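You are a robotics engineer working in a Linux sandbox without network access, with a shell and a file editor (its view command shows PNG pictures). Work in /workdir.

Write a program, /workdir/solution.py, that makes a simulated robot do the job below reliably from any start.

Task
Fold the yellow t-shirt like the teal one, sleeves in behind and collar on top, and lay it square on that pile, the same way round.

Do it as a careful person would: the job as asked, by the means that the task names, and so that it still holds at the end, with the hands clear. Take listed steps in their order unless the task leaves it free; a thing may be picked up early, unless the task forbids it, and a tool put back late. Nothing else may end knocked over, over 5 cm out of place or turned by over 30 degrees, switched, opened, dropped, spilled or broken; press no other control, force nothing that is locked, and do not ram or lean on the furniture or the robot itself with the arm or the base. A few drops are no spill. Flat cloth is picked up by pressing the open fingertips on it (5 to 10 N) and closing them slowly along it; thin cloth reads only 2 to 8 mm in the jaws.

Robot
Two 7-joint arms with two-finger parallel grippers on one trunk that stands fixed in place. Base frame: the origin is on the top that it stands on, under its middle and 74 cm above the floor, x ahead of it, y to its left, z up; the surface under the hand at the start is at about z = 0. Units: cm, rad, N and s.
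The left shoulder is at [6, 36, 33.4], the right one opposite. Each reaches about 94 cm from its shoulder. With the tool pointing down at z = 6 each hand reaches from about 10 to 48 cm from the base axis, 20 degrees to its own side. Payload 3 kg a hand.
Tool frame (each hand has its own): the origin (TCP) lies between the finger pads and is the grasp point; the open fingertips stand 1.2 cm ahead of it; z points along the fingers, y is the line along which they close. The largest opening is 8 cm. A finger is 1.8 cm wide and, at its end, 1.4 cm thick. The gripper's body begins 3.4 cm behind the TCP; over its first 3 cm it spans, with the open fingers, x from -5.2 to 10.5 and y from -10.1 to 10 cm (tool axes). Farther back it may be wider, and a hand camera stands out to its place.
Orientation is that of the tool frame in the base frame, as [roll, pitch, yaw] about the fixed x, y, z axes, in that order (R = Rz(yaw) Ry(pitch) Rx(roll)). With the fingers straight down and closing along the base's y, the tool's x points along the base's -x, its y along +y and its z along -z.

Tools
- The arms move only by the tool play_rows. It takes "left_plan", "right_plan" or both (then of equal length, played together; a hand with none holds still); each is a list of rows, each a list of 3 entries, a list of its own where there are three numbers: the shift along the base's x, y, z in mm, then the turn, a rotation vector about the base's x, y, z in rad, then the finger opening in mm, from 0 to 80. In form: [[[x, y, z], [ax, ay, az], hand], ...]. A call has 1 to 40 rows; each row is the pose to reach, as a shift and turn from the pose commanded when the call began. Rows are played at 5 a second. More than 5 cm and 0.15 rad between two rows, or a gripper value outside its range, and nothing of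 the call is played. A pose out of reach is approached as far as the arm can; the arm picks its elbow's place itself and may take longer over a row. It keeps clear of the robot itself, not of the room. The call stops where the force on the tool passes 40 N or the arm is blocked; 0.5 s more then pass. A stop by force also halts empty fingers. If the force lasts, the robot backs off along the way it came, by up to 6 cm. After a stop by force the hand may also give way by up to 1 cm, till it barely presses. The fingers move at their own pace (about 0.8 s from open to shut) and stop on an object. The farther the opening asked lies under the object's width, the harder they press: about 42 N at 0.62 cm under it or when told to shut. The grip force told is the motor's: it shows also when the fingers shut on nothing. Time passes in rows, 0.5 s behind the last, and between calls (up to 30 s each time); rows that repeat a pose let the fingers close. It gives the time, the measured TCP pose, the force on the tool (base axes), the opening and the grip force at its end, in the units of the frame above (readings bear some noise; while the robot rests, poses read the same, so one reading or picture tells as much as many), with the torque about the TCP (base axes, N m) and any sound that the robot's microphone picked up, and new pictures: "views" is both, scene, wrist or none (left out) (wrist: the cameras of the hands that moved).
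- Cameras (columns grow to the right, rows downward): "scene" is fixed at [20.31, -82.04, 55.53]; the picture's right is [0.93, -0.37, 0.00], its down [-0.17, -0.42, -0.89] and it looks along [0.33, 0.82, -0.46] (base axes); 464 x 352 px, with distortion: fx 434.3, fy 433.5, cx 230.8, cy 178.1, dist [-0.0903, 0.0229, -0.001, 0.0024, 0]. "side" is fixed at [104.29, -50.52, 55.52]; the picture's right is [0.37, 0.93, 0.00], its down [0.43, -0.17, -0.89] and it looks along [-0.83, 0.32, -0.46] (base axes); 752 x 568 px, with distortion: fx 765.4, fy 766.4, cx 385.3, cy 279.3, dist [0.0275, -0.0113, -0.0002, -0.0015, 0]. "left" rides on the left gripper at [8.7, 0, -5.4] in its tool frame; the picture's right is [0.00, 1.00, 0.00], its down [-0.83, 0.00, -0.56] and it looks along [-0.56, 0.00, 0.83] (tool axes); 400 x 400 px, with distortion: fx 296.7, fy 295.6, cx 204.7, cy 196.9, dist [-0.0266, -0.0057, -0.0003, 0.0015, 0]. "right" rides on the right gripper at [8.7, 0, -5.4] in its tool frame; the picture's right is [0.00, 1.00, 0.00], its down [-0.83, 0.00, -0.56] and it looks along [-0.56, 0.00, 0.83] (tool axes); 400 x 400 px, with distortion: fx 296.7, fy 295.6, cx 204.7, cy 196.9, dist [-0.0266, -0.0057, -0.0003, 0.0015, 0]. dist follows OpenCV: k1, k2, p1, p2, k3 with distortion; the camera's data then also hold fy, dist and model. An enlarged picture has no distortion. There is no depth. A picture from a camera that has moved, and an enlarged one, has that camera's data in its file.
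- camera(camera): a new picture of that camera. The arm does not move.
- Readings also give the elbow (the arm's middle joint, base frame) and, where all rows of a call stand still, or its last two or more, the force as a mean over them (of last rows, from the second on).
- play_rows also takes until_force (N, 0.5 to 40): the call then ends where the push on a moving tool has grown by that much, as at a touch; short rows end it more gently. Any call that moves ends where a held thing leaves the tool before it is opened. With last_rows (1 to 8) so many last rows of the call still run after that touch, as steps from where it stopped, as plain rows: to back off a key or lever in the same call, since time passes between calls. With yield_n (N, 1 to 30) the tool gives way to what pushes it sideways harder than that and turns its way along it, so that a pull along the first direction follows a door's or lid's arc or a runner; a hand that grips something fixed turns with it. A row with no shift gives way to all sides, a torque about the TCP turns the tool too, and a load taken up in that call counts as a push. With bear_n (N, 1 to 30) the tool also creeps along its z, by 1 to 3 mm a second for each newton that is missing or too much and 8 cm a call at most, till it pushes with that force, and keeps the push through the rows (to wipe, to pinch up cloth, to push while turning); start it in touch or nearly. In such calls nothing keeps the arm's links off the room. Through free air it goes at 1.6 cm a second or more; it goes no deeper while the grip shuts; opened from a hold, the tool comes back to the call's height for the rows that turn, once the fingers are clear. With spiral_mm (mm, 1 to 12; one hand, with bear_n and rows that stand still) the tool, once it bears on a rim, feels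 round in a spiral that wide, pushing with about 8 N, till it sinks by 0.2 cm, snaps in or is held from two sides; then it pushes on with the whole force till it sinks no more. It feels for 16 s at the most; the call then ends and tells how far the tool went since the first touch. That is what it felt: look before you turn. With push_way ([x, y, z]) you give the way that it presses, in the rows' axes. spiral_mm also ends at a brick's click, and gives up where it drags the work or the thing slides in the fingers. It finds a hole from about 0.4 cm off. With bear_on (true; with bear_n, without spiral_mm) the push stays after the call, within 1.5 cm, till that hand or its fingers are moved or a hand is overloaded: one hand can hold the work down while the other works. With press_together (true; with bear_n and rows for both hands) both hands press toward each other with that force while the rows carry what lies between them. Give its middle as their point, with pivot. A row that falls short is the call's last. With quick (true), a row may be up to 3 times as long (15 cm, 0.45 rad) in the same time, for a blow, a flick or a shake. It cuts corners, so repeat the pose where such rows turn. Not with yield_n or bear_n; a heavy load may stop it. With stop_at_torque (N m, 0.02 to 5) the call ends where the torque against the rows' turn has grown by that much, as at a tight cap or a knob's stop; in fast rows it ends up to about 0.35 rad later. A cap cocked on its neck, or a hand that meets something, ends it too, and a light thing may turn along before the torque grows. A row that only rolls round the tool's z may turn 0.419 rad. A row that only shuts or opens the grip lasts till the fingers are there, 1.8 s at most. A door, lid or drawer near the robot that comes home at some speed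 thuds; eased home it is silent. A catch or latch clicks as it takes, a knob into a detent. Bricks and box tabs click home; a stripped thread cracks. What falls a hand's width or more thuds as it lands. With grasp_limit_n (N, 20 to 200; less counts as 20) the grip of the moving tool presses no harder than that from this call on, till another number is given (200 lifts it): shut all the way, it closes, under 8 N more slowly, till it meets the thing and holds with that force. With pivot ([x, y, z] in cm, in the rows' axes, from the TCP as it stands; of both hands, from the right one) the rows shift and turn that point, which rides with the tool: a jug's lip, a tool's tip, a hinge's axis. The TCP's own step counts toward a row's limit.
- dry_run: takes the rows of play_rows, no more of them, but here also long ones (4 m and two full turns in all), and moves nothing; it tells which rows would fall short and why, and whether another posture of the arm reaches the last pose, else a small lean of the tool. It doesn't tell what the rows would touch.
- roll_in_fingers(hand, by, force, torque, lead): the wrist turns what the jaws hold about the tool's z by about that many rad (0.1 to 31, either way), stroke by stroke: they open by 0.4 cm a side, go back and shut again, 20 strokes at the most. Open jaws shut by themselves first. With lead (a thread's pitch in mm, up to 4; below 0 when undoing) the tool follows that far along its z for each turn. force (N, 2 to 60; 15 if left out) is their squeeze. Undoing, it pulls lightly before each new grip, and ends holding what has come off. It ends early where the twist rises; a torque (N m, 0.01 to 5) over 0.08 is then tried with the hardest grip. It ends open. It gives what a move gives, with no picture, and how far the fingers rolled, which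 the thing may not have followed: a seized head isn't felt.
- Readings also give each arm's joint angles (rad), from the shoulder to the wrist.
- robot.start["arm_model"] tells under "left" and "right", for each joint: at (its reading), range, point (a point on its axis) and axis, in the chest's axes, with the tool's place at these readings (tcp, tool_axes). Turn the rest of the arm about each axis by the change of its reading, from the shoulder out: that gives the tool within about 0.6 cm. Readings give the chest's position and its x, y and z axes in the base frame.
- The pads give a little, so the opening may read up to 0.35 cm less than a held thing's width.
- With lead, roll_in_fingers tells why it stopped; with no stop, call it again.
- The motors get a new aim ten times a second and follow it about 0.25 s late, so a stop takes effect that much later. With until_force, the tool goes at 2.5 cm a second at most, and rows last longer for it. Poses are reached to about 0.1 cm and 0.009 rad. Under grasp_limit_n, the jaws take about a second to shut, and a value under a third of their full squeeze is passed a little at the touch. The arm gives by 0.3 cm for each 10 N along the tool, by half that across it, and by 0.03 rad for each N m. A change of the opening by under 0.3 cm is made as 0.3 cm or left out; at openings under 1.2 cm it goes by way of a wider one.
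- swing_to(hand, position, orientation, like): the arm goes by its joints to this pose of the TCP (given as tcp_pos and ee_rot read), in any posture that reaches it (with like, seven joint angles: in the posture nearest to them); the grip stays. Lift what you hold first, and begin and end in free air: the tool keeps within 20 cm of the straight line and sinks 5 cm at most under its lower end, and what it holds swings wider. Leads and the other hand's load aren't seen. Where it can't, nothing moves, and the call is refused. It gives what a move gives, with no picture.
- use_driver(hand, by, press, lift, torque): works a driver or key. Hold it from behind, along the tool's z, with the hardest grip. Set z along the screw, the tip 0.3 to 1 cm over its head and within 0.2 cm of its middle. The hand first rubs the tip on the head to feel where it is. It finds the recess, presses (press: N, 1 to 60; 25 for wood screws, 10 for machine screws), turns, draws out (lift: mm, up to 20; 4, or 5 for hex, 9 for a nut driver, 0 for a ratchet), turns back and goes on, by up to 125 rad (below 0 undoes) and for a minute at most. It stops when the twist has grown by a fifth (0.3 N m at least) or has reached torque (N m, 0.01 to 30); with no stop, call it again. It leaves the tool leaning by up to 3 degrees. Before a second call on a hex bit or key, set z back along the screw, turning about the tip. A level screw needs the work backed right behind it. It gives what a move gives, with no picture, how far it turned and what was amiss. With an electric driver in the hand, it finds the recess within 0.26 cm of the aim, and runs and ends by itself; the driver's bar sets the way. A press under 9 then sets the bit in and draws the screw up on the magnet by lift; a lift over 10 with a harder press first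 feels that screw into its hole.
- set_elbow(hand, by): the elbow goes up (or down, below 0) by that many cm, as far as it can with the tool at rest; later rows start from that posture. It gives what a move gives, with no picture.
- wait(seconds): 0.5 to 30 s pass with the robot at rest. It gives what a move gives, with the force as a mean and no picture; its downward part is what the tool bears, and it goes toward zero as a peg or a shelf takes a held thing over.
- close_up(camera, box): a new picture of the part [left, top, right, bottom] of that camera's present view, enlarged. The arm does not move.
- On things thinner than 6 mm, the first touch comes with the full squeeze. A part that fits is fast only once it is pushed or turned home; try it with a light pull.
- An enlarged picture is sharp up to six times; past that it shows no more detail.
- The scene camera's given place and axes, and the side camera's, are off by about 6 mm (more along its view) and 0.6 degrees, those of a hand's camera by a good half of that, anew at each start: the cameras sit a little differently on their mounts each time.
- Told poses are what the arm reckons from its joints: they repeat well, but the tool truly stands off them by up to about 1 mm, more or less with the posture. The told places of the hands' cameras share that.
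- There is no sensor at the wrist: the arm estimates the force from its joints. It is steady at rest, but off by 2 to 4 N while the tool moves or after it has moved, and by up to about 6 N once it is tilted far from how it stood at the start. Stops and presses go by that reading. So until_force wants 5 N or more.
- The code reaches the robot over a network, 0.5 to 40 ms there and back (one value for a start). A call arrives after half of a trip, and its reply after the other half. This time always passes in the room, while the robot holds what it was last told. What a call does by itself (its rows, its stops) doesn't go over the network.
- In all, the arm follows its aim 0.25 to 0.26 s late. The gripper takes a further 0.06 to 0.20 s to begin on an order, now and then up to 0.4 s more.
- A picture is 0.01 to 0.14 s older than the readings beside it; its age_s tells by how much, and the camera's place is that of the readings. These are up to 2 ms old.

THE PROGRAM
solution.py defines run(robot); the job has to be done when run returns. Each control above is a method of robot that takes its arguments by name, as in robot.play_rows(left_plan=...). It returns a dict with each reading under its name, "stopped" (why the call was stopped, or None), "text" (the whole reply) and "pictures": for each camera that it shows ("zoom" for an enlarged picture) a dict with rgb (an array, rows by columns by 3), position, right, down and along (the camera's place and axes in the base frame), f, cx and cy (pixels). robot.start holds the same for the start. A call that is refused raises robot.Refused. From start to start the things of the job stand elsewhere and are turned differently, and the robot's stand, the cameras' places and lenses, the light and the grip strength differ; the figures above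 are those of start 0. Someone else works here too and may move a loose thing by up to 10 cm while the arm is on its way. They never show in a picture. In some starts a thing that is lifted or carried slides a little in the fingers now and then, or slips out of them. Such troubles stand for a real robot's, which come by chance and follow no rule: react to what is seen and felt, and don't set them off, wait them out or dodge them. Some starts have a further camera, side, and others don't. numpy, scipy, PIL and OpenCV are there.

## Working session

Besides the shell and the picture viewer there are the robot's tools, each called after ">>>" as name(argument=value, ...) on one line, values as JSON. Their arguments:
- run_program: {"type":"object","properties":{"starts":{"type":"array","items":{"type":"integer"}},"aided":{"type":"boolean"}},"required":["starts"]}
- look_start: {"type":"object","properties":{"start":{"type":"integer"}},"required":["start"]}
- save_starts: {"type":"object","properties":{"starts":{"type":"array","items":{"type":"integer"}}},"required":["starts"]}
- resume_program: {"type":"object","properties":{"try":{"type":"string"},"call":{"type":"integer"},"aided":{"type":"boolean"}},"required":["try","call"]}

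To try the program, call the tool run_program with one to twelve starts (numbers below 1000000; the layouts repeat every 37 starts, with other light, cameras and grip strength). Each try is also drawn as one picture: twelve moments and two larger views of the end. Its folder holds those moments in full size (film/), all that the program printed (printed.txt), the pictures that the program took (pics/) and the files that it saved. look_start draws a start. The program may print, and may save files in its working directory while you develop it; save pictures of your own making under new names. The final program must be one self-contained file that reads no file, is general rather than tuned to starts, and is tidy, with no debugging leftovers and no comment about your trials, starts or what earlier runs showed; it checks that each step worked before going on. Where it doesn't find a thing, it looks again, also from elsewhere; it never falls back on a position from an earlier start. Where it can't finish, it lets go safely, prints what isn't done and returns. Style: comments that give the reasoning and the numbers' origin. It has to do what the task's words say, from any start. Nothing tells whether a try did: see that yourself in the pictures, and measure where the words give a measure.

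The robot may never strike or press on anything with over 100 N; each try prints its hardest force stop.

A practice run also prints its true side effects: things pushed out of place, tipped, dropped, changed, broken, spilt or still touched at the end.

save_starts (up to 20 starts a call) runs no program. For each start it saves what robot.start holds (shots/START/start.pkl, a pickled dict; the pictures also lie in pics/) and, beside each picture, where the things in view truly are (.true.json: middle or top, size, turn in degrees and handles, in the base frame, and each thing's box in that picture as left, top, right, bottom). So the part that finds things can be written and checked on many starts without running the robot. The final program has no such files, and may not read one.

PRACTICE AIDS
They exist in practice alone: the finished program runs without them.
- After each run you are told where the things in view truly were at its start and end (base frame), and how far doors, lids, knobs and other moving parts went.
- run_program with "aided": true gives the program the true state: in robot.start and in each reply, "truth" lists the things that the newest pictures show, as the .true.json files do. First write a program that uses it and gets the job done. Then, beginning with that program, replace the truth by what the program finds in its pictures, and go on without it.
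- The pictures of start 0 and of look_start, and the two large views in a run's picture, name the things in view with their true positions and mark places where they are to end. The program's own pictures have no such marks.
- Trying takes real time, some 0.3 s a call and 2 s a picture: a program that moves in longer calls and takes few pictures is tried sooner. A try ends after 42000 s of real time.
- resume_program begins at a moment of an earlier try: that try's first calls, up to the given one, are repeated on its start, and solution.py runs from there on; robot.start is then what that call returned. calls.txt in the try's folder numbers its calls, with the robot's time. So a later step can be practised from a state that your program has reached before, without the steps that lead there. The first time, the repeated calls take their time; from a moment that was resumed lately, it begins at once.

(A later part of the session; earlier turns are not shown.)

```bash
cd /workdir && cat dev/c_plan.py dev/d_shirt.py
```

```text
RADII = np.array([9, 8, 8, 7, 6.5, 6.5, 6, 6, 7, 7, 6, 5, 4, 5.3, 4, 3, 2.5], np.float32)
GIRTHS = RADII + 1.5 * np.isin(np.arange(len(RADII)), (8, 9, 10)).astype(np.float32)
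BODY = np.array([(x, y, -3.4) for x in (-3.2, 3.2) for y in (-10, -5, 0, 5, 10)] + [(10.5, 0, -4)])
FINGERTIPS = np.array([(0, y, 1.2) for y in (-3.3, 0, 3.3)])
TWISTS = (0, -0.5, 0.5, -1.0, 1.0, -1.57, 1.57)
PINCH_LEANS = ((0, 0), (0.12, 0), (0.22, 0), (0.32, 0), (-0.15, 0), (-0.3, 0), (-0.42, 0), (-0.55, 0))
AIR_LEANS = ((0, 0), (0, 0.3), (0, 0.55), (0, -0.3), (0, -0.55), (-0.3, 0), (0.25, 0), (0.25, -0.3))
PARKED = {h: np.array([pose(BASE[h] + 32 * unit(SIDE[h] * out), 42, SIDE[h] * (out - 0.8), grip=80) for out in (0.3, 0.9, 1.4)]) for h in HANDS}
PILE_HALF = np.array([9.45, 11.45])
PILE_TOP = 4.2


def tool_axes(p):
    return attitude(p.reshape(-1, 7)).as_matrix().reshape(*p.shape[:-1], 3, 3)


def links(hand, p):
    x, y, z = np.moveaxis(tool_axes(p), -1, 0)
    tcp, shoulder = p[..., :3], np.append(BASE[hand], 33.4)
    flange = tcp - 20.7 * z
    out = direction((flange - shoulder) * [1, 1, 0])
    wrist = flange - 8.8 * direction(out - z * (out * z).sum(-1, keepdims=True))
    span, way = length(wrist - shoulder)[..., None], direction(wrist - shoulder)
    along = (32.66 ** 2 - 39.28 ** 2 + span ** 2) / (2 * span)
    up = [0, 0, 1] * (way * out).sum(-1, keepdims=True) - out * way[..., 2:]
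    elbow = shoulder + along * way + np.sqrt((32.66 ** 2 - along ** 2).clip(0)) * direction(up)
    spheres = ([shoulder * [1, 1, t] + 0 * tcp for t in (0.25, 0.6, 1)]
               + [shoulder + t * (elbow - shoulder) for t in (0.33, 0.67, 1)]
               + [elbow + t * (wrist - elbow) for t in (0.25, 0.5, 0.75, 1)]
               + [flange, flange + 8 * z] + [tcp - 7 * z + t * y for t in (-6.5, 0, 6.5)] + [tcp - 6 * z + 8 * x, tcp - z])
    return np.stack(spheres, -2).astype(np.float32), span[..., 0]


def posture(hand, p):
    shoulder, elbow, wrist = links(hand, p)[0][[2, 5, 9]]
    out = bearing(wrist - shoulder)
    upper, fore = (np.arctan2(link[:2] @ unit(out), link[2]) for link in (elbow - shoulder, wrist - elbow))
    joints = [-SIDE[hand] * out, upper - 0.255, 0, fore - upper + 0.467, 0, np.pi - 0.212 - fore - p[4:6] @ unit(out), SIDE[hand] * (p[3] - out)]
    return [float(q) for q in joints]


def gaps(a, b, first=0):
    return (length(a[..., first:, None, :] - b[..., None, first:, :]) - GIRTHS[first:, None] - GIRTHS[first:]).min((-1, -2))


def worry(margin):
    return np.exp(-np.maximum(margin, -8) / 1.2)


def off_box(frame, half, xy):
    beyond = abs(frame.local(xy[..., :2])) - half
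    return length(beyond.clip(0)) + beyond.max(-1).clip(max=0)


class Room:
    def __init__(self, ways, edges, pile):
        self.ways, self.edges, self.pile = ways, edges, pile
        self.docks, self.sites, self.pile_for_sites = [], {}, pile

    def with_pile(self, pile):
        return Room(self.ways, self.edges, pile)

    def inside_edge(self, xy):
        return (self.edges - xy @ self.ways.T).min(-1)

    def off_pile(self, xy):
        return off_box(self.pile, PILE_HALF, xy)

    def off_robot(self, xy):
        return np.minimum.reduce([length(xy) - 5.5] + [length(xy - BASE[h]) - 9 for h in HANDS])

    def free(self, xy):
        return np.minimum.reduce([self.inside_edge(xy), self.off_pile(xy), self.off_robot(xy)])

    def footing(self, xy):
        return np.minimum(abs(self.off_pile(xy)) - 0.5, np.minimum(self.inside_edge(xy) - 1, self.off_robot(xy)))

    def height(self, xy):
        return PILE_TOP * np.clip(0.75 - self.off_pile(xy) / 2, 0, 1)

    def spot(self, xy):
        return np.append(xy, 1.5 + PILE_TOP * (self.off_pile(xy) < 0))

    def over_pile(self, track):
        lift = PILE_TOP * np.clip(2.5 - self.off_pile(track) / 2, 0, 1) * (track[:, 2] < 12)
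        return track + np.outer(lift, [0, 0, 1])

    def headroom(self, poses):
        axes = np.swapaxes(tool_axes(poses), -1, -2)
        body, tips = (poses[..., None, :3] + points @ axes for points in (BODY, FINGERTIPS))
        return np.minimum.reduce([body[..., 2].min(-1) - 0.5, np.maximum(body[..., 2] - PILE_TOP, self.off_pile(body) - 0.5).min(-1),
                                  np.maximum(tips[..., 2] - PILE_TOP + 1.5, self.off_pile(tips) - 0.8).min(-1)])

    def arm_cost(self, hand, poses):
        spheres, span = links(hand, poses)
        margins = [1.5 * (span - 22), 1.5 * (71.4 - span), 10 * (2.86 - abs(poses[..., 3] - middle_yaw(hand, poses))),
                   (length(spheres[..., :2]) - RADII).min(-1) - 1.5,
                   (length(spheres[..., 10:, None, :] - spheres[..., None, :3, :]) - RADII[10:, None] - RADII[:3]).min((-1, -2)) + 0.5,
                   length(spheres[..., 10, :] - np.append(BASE[OTHER[hand]], 33.4)) - 18, 3 * self.headroom(poses)]
        return spheres, worry(np.array(margins)).sum(0)


def choices(hand, track, twists, first_leans, leans):
    yaw = np.unwrap(track[:, 3])[:, None] + twists
    yaw -= 2 * np.pi * np.rint((yaw - middle_yaw(hand, track)[:, None]).mean(0) / (2 * np.pi))
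    leans = np.array([first_leans] + [leans] * (len(track) - 1))[:, None]
    poses = np.zeros((*yaw.shape, leans.shape[2], 7))
    poses[..., :track.shape[1]] = track[:, None, None]
    poses[..., 3] = yaw[..., None]
    poses[..., 4:6] += unit(poses[..., 3]) * leans[..., :1] + direction(poses[..., :2] - BASE[hand]) * leans[..., 1:]
    poses[..., :2] += 1.2 * (unit(poses[..., 3]) * leans[..., :1].clip(0) - poses[..., 4:6])
    return poses


class Plan:
    def __init__(self, room, tracks, pinching=HANDS, cost=0.0, note=None, twists=TWISTS[:5], twist_cost=0.15, leans=None):
        self.room, self.moving, self.pinching, self.extra, self.note = room, list(tracks), pinching, cost, note
        self.poses, self.costs, spheres = {}, {}, {}
        for h in HANDS:
            if h in tracks:
                air = leans or AIR_LEANS
                self.poses[h] = choices(h, np.asarray(tracks[h], float), twists, leans or (PINCH_LEANS if h in pinching else air), air)
                liking = twist_cost * np.abs(twists)[:, None] + 0.2 * length(self.poses[h][..., 4:6])
            else:
                self.poses[h], liking = PARKED[h][None, :, None], 0.02 * np.arange(3)[:, None]
            spheres[h], cost = room.arm_cost(h, self.poses[h])
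            if h in tracks and h in pinching:
                above = self.poses[h][0].copy()
                above[..., :3] -= 12 * tool_axes(above)[..., 2]
                cost[0] = np.maximum(cost[0], room.arm_cost(h, above)[1]) + 0.8 * length(above[..., 4:6])
            self.costs[h] = cost + liking
        a, b = (spheres[h].reshape(len(spheres[h]), -1, 3) for h in HANDS)
        apart = np.sqrt(abs((a * a).sum(-1)[:, :, None] + (b * b).sum(-1)[:, None] - 2 * a @ b.transpose(0, 2, 1)))
        apart = apart.reshape(-1, *spheres['left'].shape[1:4], *spheres['right'].shape[1:4])
        self.meeting = worry(((apart - GIRTHS[:, None, None, None]).min(3) - GIRTHS).min(-1))
        self.choose()

    def choose(self):
        total = self.meeting + self.costs['left'][..., None, None] + self.costs['right'][:, None, None]
        each = total.min((2, 4))
        overall = (each.mean(0) + each.max(0)) / 2
        twists = np.unravel_index(overall.argmin(), overall.shape)
        self.cost, self.stops = self.extra + overall.min(), []
        for k, table in enumerate(total[:, twists[0], :, twists[1]]):
            leans = np.unravel_index(table.argmin(), table.shape)
            self.stops.append({h: self.poses[h][k % len(self.poses[h]), twist, lean] for h, twist, lean in zip(HANDS, twists, leans)})

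    def shun(self, hand, poses, weights):
        for p, weight in zip(poses, weights):
            d = self.poses[hand] - p
            self.costs[hand] += weight * np.exp(-(length(d[..., :3]) / 3.5) ** 2 - (d[..., 3] / 0.5) ** 2 - (length(d[..., 4:6]) / 0.2) ** 2)
        self.choose()


def reach_cost(points):
    cost = 0
    for hand in HANDS:
        xy, z, other = points[hand][..., :2], points[hand][..., 2], points[OTHER[hand]][..., :2]
        radius, way = length(xy - BASE[hand]), direction(xy - BASE[hand])
        farthest = 11 + np.sqrt(72 ** 2 - (z - 12.7) ** 2)
        cost = cost + worry(radius - 20) + worry(farthest - radius) + worry(length(xy) - 14) + worry(length(xy - BASE[OTHER[hand]]) - 19)
        for thing, gap in ((other, 8), (np.zeros(2), 8)):
            aside = -SIDE[hand] * (way[..., 0] * (thing - xy)[..., 1] - way[..., 1] * (thing - xy)[..., 0])
            cost = cost + worry(np.where(((thing - xy) * way).sum(-1) < 0, aside, length(thing - xy)) / 2 - gap / 2).clip(max=8)
    return cost


FOLDS = (7.9, 8.9)
STRETCH = 0.7
SPREAD = 0.6
HALF_OUTLINE = np.array([(0, -1.3), (3, -1.1), (4.3, -0.7), (5.15, -0.15), (6.3, -1), (13.8, -4), (19.5, -7.2), (25.1, -11.4),
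                         (19.9, -19.1), (16.3, -18), (16.3, -43), (0, -43)])
SHOULDER = np.array([FOLDS[1] + 1.2, -3.8])
CUFF = np.array([23.2, -11.7])
HEM_CORNER = np.array([15.0, -41.7])
HEM_FOLD = np.array([FOLDS[0] + 1.4, -41.6])
CHORD = SHOULDER[1] - HEM_FOLD[1]
PACKET_GRIP = np.array([FOLDS[1] - 0.8, -20])
FOLD_TWIST_COST = 0.9
CARRY_TWIST_COST = 1.1


def fold_line(y):
    return np.interp(y, (-43, -4), FOLDS)


class Frame:
    def __init__(self, origin, angle, sign=1):
        self.origin, self.angle, self.sign = np.asarray(origin, float), angle, sign
        self.axes = np.array([sign * unit(angle - np.pi / 2), unit(angle)])

    def __call__(self, points):
        points = np.array(points, float)
        points[..., :2] = self.origin + points[..., :2] @ self.axes
        return points

    def local(self, xy):
        return (xy - self.origin) @ self.axes.T


def patch(xs, ys):
    return np.array([(x, y) for x in xs for y in ys], float)


def mirrored(half):
    return np.vstack([half, half[::-1] * [-1, 1]])


def along_edges(polygon, step=0.5):
    walked = np.r_[0, np.cumsum(length(np.diff(polygon, axis=0)))]
    return np.stack([np.interp(np.linspace(0, walked[-1], int(walked[-1] / step) + 2), walked, c) for c in polygon.T], -1)


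def pair(hand, a, b):
    return dict(zip((hand, OTHER[hand]), np.broadcast_arrays(np.asarray(a, float), np.asarray(b, float))))


def either_way(a, b):
    return [(0, pair(hand, a, b)) for hand in HANDS]


def on_table(points):
    return np.c_[points, [1.5] * len(points)][:, None]


def placed(frame, tracks):
    return {h: frame(track) for h, track in tracks.items()}


def facing(tracks):
    return {h: np.c_[tracks[h], bearing(tracks[OTHER[h]] - tracks[h])] for h in HANDS}


def swept(tracks):
    ends = along_edges(np.hstack([track[:, :2] for track in tracks.values()]), 7)
    return np.linspace(ends[:, :2], ends[:, 2:], 7).reshape(-1, 2)


def trail(end, way, hang, drag):
    rows = np.array([(hang + drag, hang + 5), ((hang + drag) / 2 - 1.5, hang / 2 + 1), (5, 6.5), (0, 2.7)])
    return np.c_[end - rows[:, :1] * way, rows[:, 1]]


def side_tracks(drag, chord=CHORD):
    return [trail(SHOULDER - [0, down], (1, 0), 35, drag) for down in (0, chord)]


def with_sweep(track, by):
    return np.vstack([track, track[-1] + by])


def end_tracks(kind, half, drag):
    if kind == 'shoulders':
        return [trail((x, -4.6), (0, 1), 39, drag) for x in (half, -half)]
    return [with_sweep(trail((x, HEM_CORNER[1]), (0, -1), 42, drag), (0, -3.5, -0.5)) for x in (half, -half)]


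def arc(start, end, z, end_z):
    start, end = np.asarray(start, float), np.asarray(end, float)
    radius = max(length(end - start) / 2, 2)
    return np.array([(*(start + t * (end - start)), z + t * (end_z - z) + up * radius)
                     for t, up in ((0, 0), (0.17, 0.55), (0.5, 0.85), (0.83, 0.52), (1, 0))])


def carried(grips, tracks):
    t = np.array([0.08, 0.35, 0.7, 1])
    start, end = np.array([grips[h] for h in HANDS]), np.array([tracks[h][0] for h in HANDS])
    across = [(left - right)[:2] for left, right in (start, end)]
    turns = [np.pi / 2 + wrap(bearing(d) - np.pi / 2) for d in across]
    half = min(length(start[0] - start[1]), length(across[1])) / 2 * unit(turns[0] + t * (turns[1] - turns[0]))
    middle = (np.outer(1 - t, start.mean(0)) + np.outer(t, end.mean(0)))[:, :2]
    z = np.maximum(end[0, 2] * np.array([0.42, 0.8, 1, 1]), start[:, 2].max())
    return {h: np.vstack([grips[h], np.c_[middle + SIDE[h] * half, z], tracks[h]]) for h in HANDS}


def corner_hand(room):
    return 'right' if room.pile.axes[0, 1] > 0 else 'left'


def landing(room, xs=(-PACKET_GRIP[0], PACKET_GRIP[0]), hang=20):
    drag = 8
    rows = np.array([(hang + drag + 1, hang + 5), (hang + drag, hang - 0.5), (8.5, hang / 2 + 1.5), (2.5, 6), (0, 2.7)]) + [1.35 - hang / 2, PILE_TOP]
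    return pair(corner_hand(room), *(room.pile(np.c_[[x] * len(rows), rows]) for x in xs))


def push_plans(room, goal, loaded):
    by = room.pile.local(goal.origin)
    outward = -np.sign(by) * (abs(by) == abs(by).max())
    across = outward[::-1] * [-1, 1]
    bare, plans = room.with_pile(Frame((999, 0), 0)), []
    for hand, stance in itertools.product(HANDS, PUSH_STANCES[:3] if loaded else PUSH_STANCES):
        if max(length(frame.origin - BASE[hand]) for frame in (room.pile, goal)) < 85:
            lean = (stance.sideways * across - stance.ahead * outward) @ goal.axes
            steer = 0 if stance.opening else np.clip(-20 * direction(by) @ across, -5, 5)
            for aside in [np.sign(stance.sideways) + steer] + ([-2.5, 2.5] if outward[0] and stance.opening else []):
                face = outward * (PILE_HALF + 0.7) + aside * across
                points = [room.pile(face + 2.3 * outward), *np.linspace(room.pile(face), goal(face), 4)]
                track = [pose(point, stance.z, bearing(outward @ goal.axes), lean, stance.opening) for point in points]
                cost = 0.1 * abs(aside) + 0.5 * stance.ahead + (0 if stance.opening else 0.5)
                plans.append(Plan(bare, {hand: track}, [hand], cost, twists=(stance.twist,), twist_cost=0, leans=[(0, 0)]))
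    return plans


def push_cost(room, goal, loaded=False):
    distance = length(goal.origin - room.pile.origin)
    return min([plan.cost for plan in push_plans(room, goal, loaded)] + [3.5]) + 0.02 * distance if distance > 1 else 0


def way_of(pile, goal):
    return np.linspace(pile(PILE_OUTLINE[::6]), goal(PILE_OUTLINE[::6]), 20).reshape(-1, 2)


def way_is_clear(room, goal):
    way = way_of(room.pile, goal)
    return room.inside_edge(way).min() > -3 and room.off_robot(way).min() > min(1, room.off_robot(room.pile(PILE_OUTLINE)).min() - 1.5)


def waiting_rooms(room):
    yield room
    for way in (-1, 1):
        goals = (Frame(room.pile([way * x, 0]), room.pile.angle) for x in range(48, 5, -3))
        for goal in goals:
            if way_is_clear(room, goal) and push_cost(room, goal) + push_cost(room.with_pile(goal), room.pile) < 0.6 + 0.035 * length(goal.origin - room.pile.origin):
                yield room.with_pile(goal)
                break


def find_docks(room, home):
    docks = []
    for by in [(x, 0) for x in range(-36, 19, 3)] + [(0, y) for y in range(9, 36, 3)]:
        there = room.with_pile(Frame(home(by), home.angle))
        if way_is_clear(room, there.pile):
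            cost = CARE * Plan(there, facing(landing(there)), (), twist_cost=0.5).cost
            docks.append((cost + (push_cost(room, there.pile) + push_cost(there, home, loaded=True) if cost < 6 else 9), there.pile))
    least = min(cost for cost, _ in docks)
    LOG('docks', [(round(float(cost), 1), home.local(there.origin).round().tolist()) for cost, there in sorted(docks, key=lambda dock: dock[0])[:4]])
    return [(cost - least, dock) for cost, dock in docks if cost < least + 3]


def docking_costs(room, packet):
    costs = []
    for cost, dock in room.docks:
        middle, half = Frame((room.pile.origin + dock.origin) / 2, dock.angle), abs(dock.local(room.pile.origin)) / 2
        costs.append(cost + worry(off_box(middle, PILE_HALF + half, packet).min(-1) - 1.5) + worry(off_box(dock, PILE_HALF, packet).min(-1) - 3.5))
    return np.array(costs)


def best_dock(room, packet, grips, count=2):
    costs, rated = docking_costs(room, packet), []
    for k in np.argsort(costs)[:count]:
        dock = room.docks[k][1]
        there = room.with_pile(dock) if length(dock.origin - room.pile.origin) > NEAR_ENOUGH else room
        rated.append((costs[k] + CARE * Plan(there, facing(carried(grips, landing(there))), twists=TWISTS[:3], twist_cost=CARRY_TWIST_COST).cost, there.pile))
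    return min(rated, key=lambda dock: dock[0])


CARE = 2
NEAR_ENOUGH = 5.5
PILE_OUTLINE = along_edges(mirrored(np.array([(0, 10.3), (3, 10.5), (5, 11.1), (6.6, 9.9), (8.7, 9.1), (9.2, 8), (9, -2), (8.7, -9), (7.7, -10.7), (0, -11.4)])))
Stance = collections.namedtuple('Stance', 'twist ahead sideways z opening')
PUSH_STANCES = [Stance(0, 0.45, 0, 1.75, 80), Stance(0, 0.45, 0.28, 2.05, 0), Stance(0, 0.45, -0.28, 2.05, 0),
                Stance(0, 0, 0, 2.3, 80), Stance(np.pi, 0, 0, 2.3, 80), Stance(np.pi, 0.25, 0, 1.9, 80)]
Lay = collections.namedtuple('Lay', 'tracks bare pinches loose later cost drag sign packet', defaults=((), 0, 0, 1, ()))
Site = collections.namedtuple('Site', 'total cost frame lay')


def cone_lays(hand):
    held = (0, 37, 22)
    tracks = pair(hand, [(0, 4, 51), held, held], [(0, -12, 75), (0, -3, 1.5), (0, 6, 1.5)])
    yield Lay(tracks, patch((-3, 3), (-3, 7)), np.array([(0.0, 2)]), patch((-6, 6), (15, 30)))


def onward(room, kind, grips, share=1.0):
    costs = {hand: least_cost(room, kind, [hand]) for hand in HANDS}
    return [(share * min(costs[hand] - min(costs.values()), 8), pair(hand, *on_table(grips))) for hand in HANDS]


def wide_lays(hand, room):
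    for drag, short, sign in itertools.product((4, 9, 14), (0, 8), (1, -1)):
        rows = np.array([(0, short - 32 - drag, 37), (0, short - 15 - drag / 2, 18), (0, min(short - 4, -1), 6 + max(short - 3, 0)), (0, 0, 2.6)])
        shoulders = np.array([(20.4, short - 12.9), (1.6, short - 27.8)])
        top = np.array([(17, -21), (10, -27), (-13, -30), (-14, -21), (-8, -12), (8, -12)]) + [0, short]
        yield Lay(pair(hand, rows + [23, 0, 0], rows - [23, 0, 0]), np.array([(-23.0, 0), (-17, -6), (17, -6)]), shoulders, top,
                  [onward(room, 'shoulders', shoulders[::way], 0.5) for way in (1, -1)], 0.06 * (14 - drag) + 0.07 * short, drag, sign)


def side_lays(hand, room):
    far = np.array([CUFF, HEM_CORNER, SHOULDER]) * [-1, 1]
    flap = pair(hand, *(arc(p, (-2 * fold_line(p[1]) - p[0], p[1]), 1.5, 3)[::2] for p in far[:2]))
    half = either_way(*(arc((way * (FOLDS[0] - 0.6), -41.9), (way * (FOLDS[0] - 0.6), -6), 1.5, 4)[[0, 2, 3, 4]] for way in (1, -1)))
    for drag, sign in itertools.product((4, 9, 14), (1, -1)):
        corners = pair(corner_hand(room), *on_table([PACKET_GRIP * [sign, 1], PACKET_GRIP * [-sign, 1]]))
        yield Lay(pair(hand, *side_tracks(drag)), patch((-9, 0, 9), np.linspace(-43, 0, 9)), far, patch([-16.3], np.linspace(-43, -5, 6)),
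                  [[(0, flap)], half, [(0, corners)]], 0.06 * (14 - drag), drag, sign, along_edges(mirrored(np.array([(0, 0), (9.5, 0), (9.5, -22.5), (0, -22.5)])), 7))


def end_lays(hand, room, kind):
    side_sites = {(h, site.frame.sign): site for h in HANDS for site in sites(room, 'side', h)[::-1]}
    grips = np.array([SHOULDER, HEM_FOLD])
    least = min(site.total for site in side_sites.values())
    later = [[(site.total - least, pair(h, *on_table(grips) * [-sign, 1, 1])) for (h, sign), site in side_sites.items()]]
    if kind == 'shoulders':
        later.append(onward(room, 'hem', [HEM_CORNER, HEM_CORNER * [-1, 1]]))
    for drag, cost in ((3, 1.2), (7, 0.4), (11, 0)):
        yield Lay(pair(hand, *end_tracks(kind, 12 if kind == 'shoulders' else 15, drag)), patch((-8, 0, 8), np.linspace(-38, -8 if kind == 'shoulders' else -2, 7)),
                  mirrored(np.array([SHOULDER, HALF_OUTLINE[10]])), mirrored(np.array([(16.3, -30), (18, -18), (18, -6), (5, 0)])), later, cost, drag)


def find_sites(room, lays, count):
    spots = patch(np.arange(8, 66, 2.0), np.arange(-44, 45, 2.0))
    spots = spots[room.free(spots) > 1]
    found = []
    for lay, angle in itertools.product(lays, np.radians(np.arange(0, 360, 10))):
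        turned = Frame((0, 0), angle, lay.sign)
        if direction(turned(lay.tracks['left'][-1] - lay.tracks['right'][-1])[:2])[1] < -0.45:
            continue
        origins = spots - turned(lay.bare.mean(0))
        cost = lay.cost + worry(room.free(origins[:, None] + turned(lay.bare)).min(1) - 0.5)
        origins, cost = np.c_[origins, 0 * cost][cost < 5, None], cost[cost < 5]
        if not len(cost):
            continue
        at = lambda points: origins[..., :2] + turned(points)
        cost += (worry(room.footing(at(lay.pinches)) - 1.5).clip(max=3) + 0.6 * (room.off_pile(at(lay.pinches)) < 0)).sum(1)
        cost += 1.5 * (1 - np.clip(room.free(at(lay.loose)) / 4 + 0.5, 0, 1)).mean(1)
        cost += worry(room.off_robot(at(swept(lay.tracks))).min(1) - 1)
        ends = at([track[-1, :2] for track in lay.tracks.values()])
        cost += worry(room.inside_edge(ends).min(1) / 2 + 1.5) + worry(room.off_pile(ends).min(1) - 3).clip(max=1.5)
        reach = lambda tracks: reach_cost({h: origins + turned(track) for h, track in tracks.items()}).max(1) / 2
        total = cost + reach(lay.tracks) + sum(np.min([extra + reach(tracks) for extra, tracks in step], 0) for step in lay.later)
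        if len(lay.packet):
            hem = at(patch((-FOLDS[0], FOLDS[0]), [-43]))
            cramped = worry(np.minimum(room.off_robot(hem), room.off_pile(hem) + 3).min(1) / 2 - 4.5).clip(max=3)
            cost, total = cost + cramped, total + cramped + docking_costs(room, at(lay.packet)).min(0)
        found += [Site(total[i], cost[i], Frame(origins[i, 0, :2], angle, lay.sign), lay) for i in np.argsort(total)[:5:2]]
    rated = []
    for _, cost, frame, lay in sorted(found, key=lambda site: site.total)[:count]:
        twist_cost = FOLD_TWIST_COST if len(lay.packet) else 0.15
        arms = lambda tracks, pinching=HANDS: Plan(room, facing(placed(frame, tracks)), pinching, twists=TWISTS[:3], twist_cost=twist_cost if pinching else 0.15).cost
        later = [min(extra + arms(tracks) for extra, tracks in step) for step in lay.later]
        if len(lay.packet):
            grips = {h: track[0] for h, track in placed(frame, lay.later[-1][0][1]).items()}
            later = [later[0], CARE * later[1], best_dock(room, frame(lay.packet), grips)[0]]
        cost += sum(later)
        rated.append(Site(cost + arms(lay.tracks, ()), cost, frame, lay))
    return sorted(rated, key=lambda site: site.total)


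def sites(room, kind, hand):
    if length(room.pile.origin - room.pile_for_sites.origin) > 4:
        room.sites, room.pile_for_sites = {}, room.pile
    if (kind, hand) not in room.sites:
        lays = dict(cone=cone_lays(hand), wide=wide_lays(hand, room), side=side_lays(hand, room)).get(kind, end_lays(hand, room, kind))
        room.sites[kind, hand] = find_sites(room, lays, dict(cone=10, side=50).get(kind, 20))
        LOG('sites', kind, hand, [round(float(s.total), 1) for s in room.sites[kind, hand][:3]])
    return room.sites[kind, hand]


def least_cost(room, kind, hands=HANDS):
    return min([site.total for hand in hands for site in sites(room, kind, hand)] + [20])
```

```bash
cd /workdir && cat dev/e_see.py dev/f_moves.py
```

```text
def is_print(rgb, saturation=0.3):
    h, s, v = hsv(rgb)
    return ((h < 20) | (h > 345) | ((h > 74) & (h < 150))) & (s > saturation) & (v > 0.1)


def is_shirt(rgb):
    return is_yellow(rgb) | is_print(rgb, 0.55)


def unhidden(pic):
    v, u = np.indices(pic['rgb'].shape[:2])
    return ((v - pic['cy']) / pic['f'] < 0.24) | (abs(u - pic['cx']) / pic['f'] < 0.3)


def signed_distance(mask):
    return np.where(mask, ndimage.distance_transform_edt(mask) - 0.5, 0.5 - ndimage.distance_transform_edt(~mask))


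class Shape:
    def __init__(self, pics, centre, z, test=is_shirt):
        self.grid = grid = Grid(centre, 45, 0.25)
        self.pics, self.z = pics, z(grid.xy) if callable(z) else np.full((grid.n, grid.n), z)
        depths = []
        for pic in pics:
            vote = grid.sample(pic, np.where(test(pic['rgb']), 1, -1) * unhidden(pic), self.z)
            seen = abs(vote) > 1e-3
            if (vote > 0).any():
                nearest = ndimage.distance_transform_edt(~seen, return_distances=False, return_indices=True)
                blob = ndimage.binary_fill_holes(ndimage.binary_opening(vote[tuple(nearest)] > 0, iterations=2))
                depths.append(np.where(ndimage.binary_closing(seen), signed_distance(blob) * grid.step, np.nan))
        low, high = (how.reduce(depths + [np.full_like(self.z, np.nan)]) for how in (np.fmin, np.fmax))
        both = np.nan_to_num(low + np.minimum(high - low, 0.8) / 2, nan=-1)
        self.mask = ndimage.binary_fill_holes(largest(ndimage.gaussian_filter(both, 1) > 0))
        self.points = grid.xy[self.mask]
        self.area = len(self.points) * grid.step ** 2
        self.depth = signed_distance(self.mask) * grid.step
        self.printed = ((self.depth > 2) & (sum(grid.sample(p, is_print(p['rgb']), self.z) for p in pics) > 0.5)).sum() * grid.step ** 2
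        self.outline = np.zeros((0, 2))
        if self.area:
            ring = max(cv2.findContours(self.mask.astype(np.uint8), cv2.RETR_EXTERNAL, cv2.CHAIN_APPROX_NONE)[0], key=len)
            ring = ndimage.gaussian_filter1d(grid.origin + grid.step * ring[:, 0, ::-1], 1.0, axis=0, mode='wrap')
            self.outline = along_edges(ring if cv2.contourArea(ring.astype(np.float32), True) > 0 else ring[::-1], 0.25)

    def inside(self, xy):
        return self.grid.read(self.depth, np.asarray(xy, float))

    def raised(self, xy):
        return np.concatenate([xy, self.grid.read(self.z, xy)[..., None]], -1)

    def extent(self, frame, axis, ats, way):
        local = frame.local(self.points)
        return np.array([way * (way * local[abs(local[:, 1 - axis] - at) < 0.4, axis]).max(initial=-99) for at in ats])

    def tip(self, near, way, reach, room, inset=1.15):
        points = self.grid.xy[(self.depth > inset) & (length(self.grid.xy - near) < reach)]
        points = points[room.footing(points) > 1]
        return points[np.argmax(points @ way)] if len(points) else None

    def change(self, pic, spot):
        near = Grid(spot, 7, 0.5)
        rows = np.indices(pic['rgb'].shape[:2])[0]
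        vote = near.sample(pic, np.where(is_shirt(pic['rgb']), 1, -1) * ((rows - pic['cy']) / pic['f'] < 0.22), self.raised(near.xy)[..., 2])
        depth = self.inside(near.xy)
        gone, come = (((sign * depth > 1.5) & (sign * vote < -0.5)).mean() for sign in (1, -1))
        LOG('   still', gone, come)
        return max(gone, come / 2)

    def lobes(self, room):
        core = self.depth > min(4.5, 0.8 * self.depth.max())
        beyond, nearest = ndimage.distance_transform_edt(~core, return_indices=True)
        beyond = beyond * self.grid.step * (self.depth > 1.1) * (room.footing(self.grid.xy) > 1.3)
        found = []
        for _ in range(6):
            index = np.unravel_index(beyond.argmax(), beyond.shape)
            spot = self.grid.xy[index]
            found.append((beyond[index], spot, bearing(self.grid.xy[tuple(nearest[:, index[0], index[1]])] - spot)))
            beyond[length(self.grid.xy - spot) < 6] = 0
        return found

    def corners(self):
        ring, found = self.outline, []
        arm = np.arange(6, 45)
        for i in range(len(ring)):
            lines = []
            for part in (ring[(i + arm) % len(ring)], ring[(i - arm) % len(ring)]):
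                middle = part.mean(0)
                spread, axes = np.linalg.eigh(np.cov((part - middle).T))
                lines.append((middle, axes[:, 1] * np.sign(axes[:, 1] @ (middle - ring[i])), np.sqrt(abs(spread[0]))))
            (p, u, rough_u), (q, v, rough_v) = lines
            angle = np.arccos(np.clip(u @ v, -1, 1))
            if not 0.95 < angle < 2.0 or self.inside(ring[i] + 3 * (u + v)) < 1:
                continue
            apex = p + u * np.linalg.solve(np.c_[u, -v], q - p)[0]
            found.append(Corner(rough_u + rough_v + 0.3 * length(apex - ring[i]) + 0.6 * abs(angle - 1.5), apex, (u, v)))
        best = []
        for corner in sorted(found, key=lambda c: c.flaw):
            if all(length(corner.apex - other.apex) > 6 for other in best):
                best.append(corner)
        return best


Corner = collections.namedtuple('Corner', 'flaw apex edges')
OUTLINE = along_edges(mirrored(HALF_OUTLINE), 0.6)
FLAT_SIDE = OUTLINE[OUTLINE[:, 0] > -5.8]
TOP_EDGE = FLAT_SIDE[(FLAT_SIDE[:, 1] > -8) | (FLAT_SIDE[:, 0] > 19)]
COLLAR = OUTLINE[(abs(OUTLINE[:, 0]) < 8.3) & (OUTLINE[:, 1] > -5)]
NECKLINE = along_edges(np.array([(-2, -6.8), (0, -7.2), (2, -6.8), (3.7, -5.7), (5, -4)]), 0.3)


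def misfit(misses):
    return float(np.sqrt(np.mean(np.minimum(np.square(misses), 1.44))))


def fit(shape, points, frame):
    def misses(p):
        depth = shape.inside(Frame(p[:2], p[2] / 20, frame.sign)(points))
        return depth - np.clip(np.median(depth), -0.7, 0.7)
    found = optimize.least_squares(misses, [*frame.origin, 20 * frame.angle], loss='cauchy', f_scale=0.6, max_nfev=40)
    return misfit(found.fun), Frame(found.x[:2], found.x[2] / 20, frame.sign)


def find_folded(shape):
    middle, _, degrees = cv2.minAreaRect(shape.outline.astype(np.float32))
    return sorted((fit(shape, PILE_OUTLINE, Frame(middle, np.radians(degrees + 90 * k))) for k in range(4)), key=lambda f: f[0])


def find_pile(pics, near):
    shape = Shape(pics, near, PILE_TOP - 0.4, is_teal)
    return find_folded(shape)[0] if shape.area > 300 else (np.inf, None)


def find_tops(shape):
    ring, found = shape.outline, []
    cuff, collar = HALF_OUTLINE[7], HALF_OUTLINE[3]
    for sign in (1, -1):
        other = np.roll(ring, -93 * sign, 0)
        angles = np.pi / 2 + bearing(other - ring) - bearing((collar - cuff) * [sign, 1])
        frames = [Frame(p - Frame((0, 0), a, sign)((cuff + collar) / 2), a, sign) for p, a in zip((ring + other)[::2] / 2, angles[::2])]
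        rough = np.minimum(abs(shape.inside([f(TOP_EDGE) for f in frames])), 2.5).mean(1)
        minima = np.flatnonzero(rough == ndimage.minimum_filter1d(rough, 11, mode='wrap'))
        for i in minima[np.argsort(rough[minima])[:3]]:
            flaw, frame = fit(shape, TOP_EDGE, frames[i])
            collar_flaw, own = fit(shape, COLLAR, frame)
            if flaw < 0.37:
                found.append((flaw, frame))
            elif flaw < 0.56 and collar_flaw < 0.23 and length(own.origin - frame.origin) < 2:
                found.append((flaw, own))
    return sorted(found, key=lambda f: f[0])


def neckline_contrast(shape, frame):
    normal = direction(np.gradient(NECKLINE, axis=0)) @ [[0, 1], [-1, 0]]
    shifts = patch(np.arange(-1.2, 1.3, 0.2), np.arange(-1, 1.1, 0.2))[:, None]
    best = 0
    for pic in shape.pics:
        light = np.log(cv2.GaussianBlur(pic['rgb'].astype(np.float32).sum(-1), (0, 0), 0.6) + 1)
        outer, seam, inner = (cv2.remap(light, *project(pic, shape.raised(frame(NECKLINE + shifts + d * normal))), cv2.INTER_LINEAR) for d in (-0.55, 0, 0.55))
        dark = ndimage.uniform_filter1d(np.minimum(outer, inner) - seam, 5, axis=1)
        best = max(best, np.percentile(dark, 30, axis=1).max())
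    return best


def face_up(shape, frame):
    return shape.printed > 1.5 or neckline_contrast(shape, frame) > 0.025


def hem_frame(corner, across, along):
    sign = np.sign(wrap(bearing(across) - bearing(along)))
    turned = Frame((0, 0), bearing(along + unit(bearing(across) - sign * np.pi / 2)), sign)
    return Frame(corner.apex - turned(HALF_OUTLINE[10]), turned.angle, sign)


def find_flat_sides(shape, corners):
    for corner in corners:
        for across, along in itertools.permutations(corner.edges):
            hem = hem_frame(corner, across, along)
            fits = [fit(shape, COLLAR, Frame(hem([x, 0]), hem.angle, hem.sign)) for x in (-3, 0, 3)]
            for flaw, collar in sorted(fits, key=lambda f: f[0]):
                x, y = hem.local(collar.origin)
                LOG('   flat?', corner.apex, flaw, x, y, wrap(collar.angle - hem.angle)) if abs(x) < 8 and abs(y) < 8 else None
                if flaw < 0.3 and -4 < x < 2.5 and abs(y) < 3 and abs(wrap(collar.angle - hem.angle)) < 0.3:
                    yield flaw + 0.1 * abs(x), collar, hem
                    break


def squared(shape, heading):
    middle, _, degrees = cv2.minAreaRect(shape.outline.astype(np.float32))
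    frame = Frame(middle, min(np.radians(degrees + 90 * np.arange(4)), key=lambda a: abs(wrap(a - heading))))
    reach = np.ptp(frame.local(shape.outline)[:, 1]) / 2
    ys = np.linspace(2.5 - reach, reach - 5, 10)
    slope, shift = np.polyfit(ys, (shape.extent(frame, 0, ys, 1) + shape.extent(frame, 0, ys, -1)) / 2, 1)
    return Frame(frame([shift, 0]), frame.angle - np.arctan(slope))


def measure_packet(shape, heading):
    frame = squared(shape, heading)
    local = frame.local(shape.outline)
    size = np.ptp(local, axis=0)
    frame = Frame(frame([0, local[:, 1].min() + size[1] / 2]), frame.angle)
    LOG('packet size', size, 'sides', *(shape.extent(frame, 0, np.linspace(-8, 7, 6), way).round(1) for way in (1, -1)), 'ends', *(shape.extent(frame, 1, np.arange(-7.5, 8, 2.5), way).round(1) for way in (1, -1)))
    return frame, size


def untidiness(shape, pile):
    both = Shape(shape.pics, pile.origin, PILE_TOP + 0.5, lambda rgb: is_teal(rgb) | is_shirt(rgb))
    own, whole = (np.percentile(pile.local(s.outline), (2, 98), axis=0) for s in (shape, both))
    off = max(abs(own - [-PILE_HALF, PILE_HALF]).max(), abs(whole - own).max())
    size = abs(own[1] - own[0] - 2 * PILE_HALF).max()
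    frame, span = measure_packet(shape, pile.angle)
    ats = np.outer(span[::-1] / 2 - 1, np.linspace(-1, 1, 30))
    sides = np.array([way * shape.extent(frame, axis, ats[axis], way) for axis in (0, 1) for way in (1, -1)])
    sides[2] -= np.interp(abs(ats[1]), *HALF_OUTLINE[:6].T)
    jut = (sides.max(1) - np.percentile(sides, 70, axis=1)).max()
    LOG('LANDED own', own, 'whole', whole, 'off', off, 'size', own[1] - own[0], 'jut', jut)
    return max(off / 2.5, size / 2.5, jut / 1.5)


Pinch = collections.namedtuple('Pinch', 'opening thickness least further')
AT_SEAM = Pinch(30, 0, 0.14, 0.8)
AT_TIP = Pinch(28, 0.2, 0.14, 0.8)
AT_CORNER = Pinch(30, 0, 0.22, 0.6)
AT_OPEN_HEM = Pinch(42, 0, 0.32, 1.3)
AT_STRIP = Pinch(40, 0.15, 0.26, 0.3)
AT_PACKET = Pinch(42, 0.5, 0.28, 0.4)


class Setback(Exception):
    pass


class NoWay(Setback):
    pass


class Lost(Exception):
    pass


def at_speed(stops, speed):
    return [dict(stop, speed=speed) for stop in stops]


def spaced(stop, more):
    return {h: shifted(stop[h], more / 2 * direction((stop[h] - stop[OTHER[h]])[:2])) for h in HANDS}


class Worker:
    def __init__(self, robot):
        self.arms = Arms(robot)
        self.holding = set()
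        self.room = self.plan = None
        self.failed_plans = []
        self.gains = dict.fromkeys(HANDS, np.ones(3))
        self.empty_pinches = self.alarms = 0
        self.let_go = np.full((2, 2), 999.0)
        self.dice = np.random.default_rng(0)

    def move(self, *stops, **options):
        if not self.arms.move(*stops, **options):
            self.failed_plans += [self.plan] if self.plan and 'left the' not in str(self.arms.reading['stopped']) else []
            raise Setback(self.arms.reading['stopped'] or 'an arm fell short')
        self.check_hold()

    def check_hold(self):
        if any(self.arms.width(h) < 0.08 for h in self.holding):
            raise Setback('the cloth slipped out of the fingers')

    def swing(self, goal):
        todo = list(goal)
        for _ in range(2):
            todo = [h for h in todo if not self.arms.swing(h, goal[h])]
        if todo and len(goal) == 2:
            first, second = todo[0], OTHER[todo[0]]
            if any(self.arms.swing(second, p) for p in PARKED[second]):
                todo = [h for h in (first, second) if not self.arms.swing(h, goal[h])]
        return todo

    def picture(self, hand):
        return balanced(self.arms.picture(hand), self.gains[hand])

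    def look(self, target):
        for ahead, apart in ((15, 27), (22, 32), (12, 38)):
            if not self.swing({h: camera_pose(np.array([0.5 * target[0] + ahead, 0.6 * target[1] + apart * SIDE[h], 56]), target) for h in HANDS}):
                break
        return [self.picture(h) for h in HANDS]

    def watch(self, hand, target, height):
        offsets = np.vstack([[0, 0], *(r * unit(np.arange(6) * np.pi / 3) for r in (11, 22))])
        eyes = np.array([(*(target + offset), height) for offset in offsets for _ in range(5)])
        poses = np.array([camera_pose(eye, target, middle_yaw(hand, target) + 0.9 * (k % 5 - 2)) for k, eye in enumerate(eyes)])
        spheres, cost = self.room.arm_cost(hand, poses)
        theirs = links(OTHER[hand], self.arms.now(OTHER[hand]))[0]
        seen = np.c_[target + np.vstack([[0, 0], 13 * unit(np.arange(6) * np.pi / 3)]), np.zeros(7)]
        sight = np.linspace(eyes[:, None], seen, 8).transpose(1, 0, 2, 3).reshape(len(eyes), -1, 1, 3)
        cost += worry(gaps(spheres, theirs) - 2) + 0.5 * worry((length(sight - theirs) - RADII).min((1, 2)) / 2)
        cost += 0.015 * length(eyes[:, :2] - target) + 0.03 * abs(poses[:, 3] - self.arms.now(hand)[3])
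        if not any(self.arms.swing(hand, p) for p in poses[np.argsort(cost)[:8]]):
            raise NoWay('no way to a place to look from')
        return [self.picture(hand)]

    def first_clash(self, room, stops):
        steps, ends = self.arms.steps(stops)
        poses = {h: np.array([step.get(h, self.arms.now(h)) for step in steps]) for h in HANDS}
        meet = gaps(*(links(h, poses[h])[0] for h in HANDS), first=11) < 0
        for hands, bad in [(HANDS, meet)] + [([h], room.headroom(poses[h]) < 0) for h in steps[0]]:
            if bad[2:].any():
                LOG('   clash', hands, 'stop', int(np.searchsorted(ends, 2 + bad[2:].argmax())))
                return hands, int(np.searchsorted(ends, 2 + bad[2:].argmax()))
        return None

    def ready_poses(self, plan, variety):
        offsets = np.vstack([[0, 0], *(r * unit(np.arange(6) * np.pi / 3) for r in (4, 8))])
        poses, spheres, costs = {}, {}, {}
        for h, first in plan.stops[0].items():
            above = [shifted(backed(first, up), offset) for up in (17, 24) for offset in offsets]
            poses[h] = np.array([self.arms.now(h)] if h in self.holding else above if h in plan.pinching else [first])
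            spheres[h], cost = self.room.arm_cost(h, poses[h])
            costs[h] = (cost + worry(links(h, poses[h])[1] - 23) + worry(length(poses[h][:, :2]) - 16)
                        + 0.03 * length(poses[h][:, :3] - first[:3]) + variety * self.dice.random(len(cost)))
        total = costs['left'][:, None] + costs['right'] + worry((gaps(spheres['left'][:, None], spheres['right']) - 3) / 2)
        return {h: poses[h][k] for h, k in zip(HANDS, np.unravel_index(total.argmin(), total.shape)) if h not in self.holding}

    def approach(self, plans):
        for failed, plan, hand in itertools.product(self.failed_plans[-3:], plans, HANDS):
            plan.shun(hand, [stop[hand] for stop in failed.stops], itertools.repeat(0.3))
        swings = 0
        for attempt in range(60):
            plan = self.plan = min(plans, key=lambda p: p.cost)
            ready, miss = self.ready_poses(plan, 0.15 * swings), None
            if attempt % 12 == 11 or any(length((self.arms.now(h) - p)[:3]) > 13 or abs((self.arms.now(h) - p)[3]) > 1.1 for h, p in ready.items()):
                swings += 1
                if swings > 8:
                    break
                refused = self.swing(ready)
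                miss = refused and (refused, 0)
            stops = [{h: stop[h] for h in plan.moving} for stop in plan.stops]
            hover = {h: backed(p, 9, 55) if h in plan.pinching else p for h, p in stops[0].items()}
            miss = miss or self.first_clash(plan.room, [hover, *stops]) or self.arms.first_miss([hover, *stops])
            if not miss:
                LOG('plan cost', plan.cost, 'extra', plan.extra, 'tries', attempt, 'swings', swings)
                return plan, hover, stops
            for hand, other_plan in itertools.product(miss[0], plans):
                other_plan.shun(hand, [plan.stops[max(miss[1] - back, 0)][hand] for back in (1, 2)], (0.8, 0.25))
        raise NoWay('the arms have no way for the next step')

    def pinch(self, poses, pinches):
        low = {h: changed(p, p[2] + 0.12 + pinches[h].thickness + 0.5 * length(p[4:6]), pinches[h].opening) for h, p in poses.items()}
        shut = {h: changed(p, grip=0) for h, p in low.items()}
        self.move({h: backed(p, 2.0) for h, p in low.items()}, dict(low, speed=6))
        self.arms.move(low, low, shut, shut, bear_n=8, push_way=[0, 0, -1])

    def take(self, shape, plans):
        if not plans:
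            raise NoWay('no place to take the cloth to')
        plan, hover, stops = self.approach(plans)
        if plan.pinching:
            self.move(hover, views='wrist')
            change = max(shape.change(balanced(self.arms.reading['pictures'][h], self.gains[h]), stops[0][h][:2]) for h in plan.pinching)
            self.alarms = self.alarms + 1 if change > 0.15 * (1 + self.alarms) else 0
            if self.alarms:
                raise Setback('the shirt has been moved')
            self.pinch({h: stops[0][h] for h in plan.pinching}, plan.pinching)
            for _ in range(2):
                thin = {h: pinch for h, pinch in plan.pinching.items() if not pinch.least <= self.arms.width(h) < 1.5}
                if thin:
                    LOG('REPINCH', list(thin), [self.arms.width(h) for h in thin])
                    clear = [{h: backed(self.arms.now(h), 0.8) for h in thin}, {h: backed(self.arms.now(h), 2.5, thin[h].opening) for h in thin}]
                    self.arms.move(*clear) or self.move(*clear)
                    for stop, h in itertools.product(stops if len(plan.moving) == 2 else [], thin):
                        stop[h] = shifted(stop[h], thin[h].further * direction((stop[OTHER[h]] - stop[h])[:2]))
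                    self.pinch({h: stops[0][h] for h in thin}, thin)
            self.holding |= set(plan.pinching)
            self.empty_pinches = self.empty_pinches + 1 if any(not 0.14 <= self.arms.width(h) < 1.5 for h in plan.pinching) else 0
            if self.empty_pinches:
                raise Setback('a pinch caught nothing')
        return stops[1:], plan.note

    def lifted(self):
        return {h: shifted(self.arms.now(h), (0, 0, 1.2)) for h in self.holding}

    def release(self, hands, onward=None):
        self.holding -= set(hands)
        if hands:
            self.arms.move({h: changed(self.arms.now(h), grip=20 if onward else 32) for h in hands})
            if onward:
                self.arms.move(dict({h: changed(onward[h], grip=32) for h in hands}, speed=8))
            self.arms.move({h: backed(self.arms.now(h), 4) for h in hands}, {h: backed(self.arms.now(h), 12, 80) for h in hands})

    def carry_and_lay(self, stops, feel=0.0, speeds=(23, 22, 11), sweep=False):
        if feel:
            self.move(self.lifted(), *at_speed(stops[:4], speeds[0]))
            self.arms.move(dict(spaced(stops[4], feel), speed=2.5), until_force=6)
            self.check_hold()
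            lacking = length((stops[4]['left'] - stops[4]['right'])[:2]) + feel - length((self.arms.now('left') - self.arms.now('right'))[:2])
            LOG('stretch lacking', lacking)
            stops = [spaced(stop, -max(lacking, 0)) for stop in stops]
        else:
            self.move(self.lifted(), *at_speed([*stops[:3], stops[4]], speeds[0]))
        onward = stops.pop() if sweep else None
        self.move(*at_speed(stops[5:-1], speeds[1]), *at_speed(stops[-1:], speeds[2]))
        self.let_go = np.array([stops[-1][h][:2] for h in HANDS])
        self.release(HANDS, onward)

    def see_pile(self, pics, near, beyond=0):
        flaw, pile = find_pile(pics, near.origin)
        LOG('   pile', flaw, pile and (near.local(pile.origin).round(1).tolist(), round(np.degrees(wrap(pile.angle - near.angle)), 1)))
        if flaw < 0.45 and length(pile.origin - near.origin) >= beyond:
            self.room.pile = Frame(pile.origin, near.angle + wrap(4 * (pile.angle - near.angle)) / 4)
        return flaw < 0.45

    def watch_pile(self, target):
        hand = min(HANDS, key=lambda h: length(target - BASE[h]))
        self.swing({OTHER[hand]: PARKED[OTHER[hand]][0]})
        return self.watch(hand, target, 46)

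    def push_pile(self, goal, loaded):
        plan, hover, stops = self.approach(push_plans(self.room, goal, loaded))
        hand, = hover
        beside, touch, *_, end = (stop[hand] for stop in stops)
        LOG('PUSH', hand, self.room.pile.local(goal.origin), 'lean', length(touch[4:6]), 'yaw', wrap(touch[3] - goal.angle), 'at', self.room.pile.local(touch[:2]))
        self.move(hover, {hand: backed(beside, 4)}, {hand: beside, 'speed': 8}, {hand: touch, 'speed': 6})
        self.arms.move({hand: end, 'speed': 9})
        now = self.arms.now(hand)
        self.room.pile = Frame(goal.origin + (now - end)[:2], goal.angle)
        clear = shifted(now, 0.6 * (beside - touch)[:2])
        self.move({hand: clear}, {hand: backed(clear, 12, 80)})

    def move_bare_pile(self, goal):
        for _ in range(3):
            before = self.room.pile.origin
            if length(before - goal.origin) > NEAR_ENOUGH:
                self.push_pile(goal, loaded=False)
            expected = self.room.pile
            self.see_pile(self.watch_pile(expected.origin), expected) or self.see_pile(self.look((before + expected.origin) / 2), expected)
            LOG.truth(LOG.last, 'PUSHED')
            if length(self.room.pile.origin - goal.origin) <= NEAR_ENOUGH:
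                return
```

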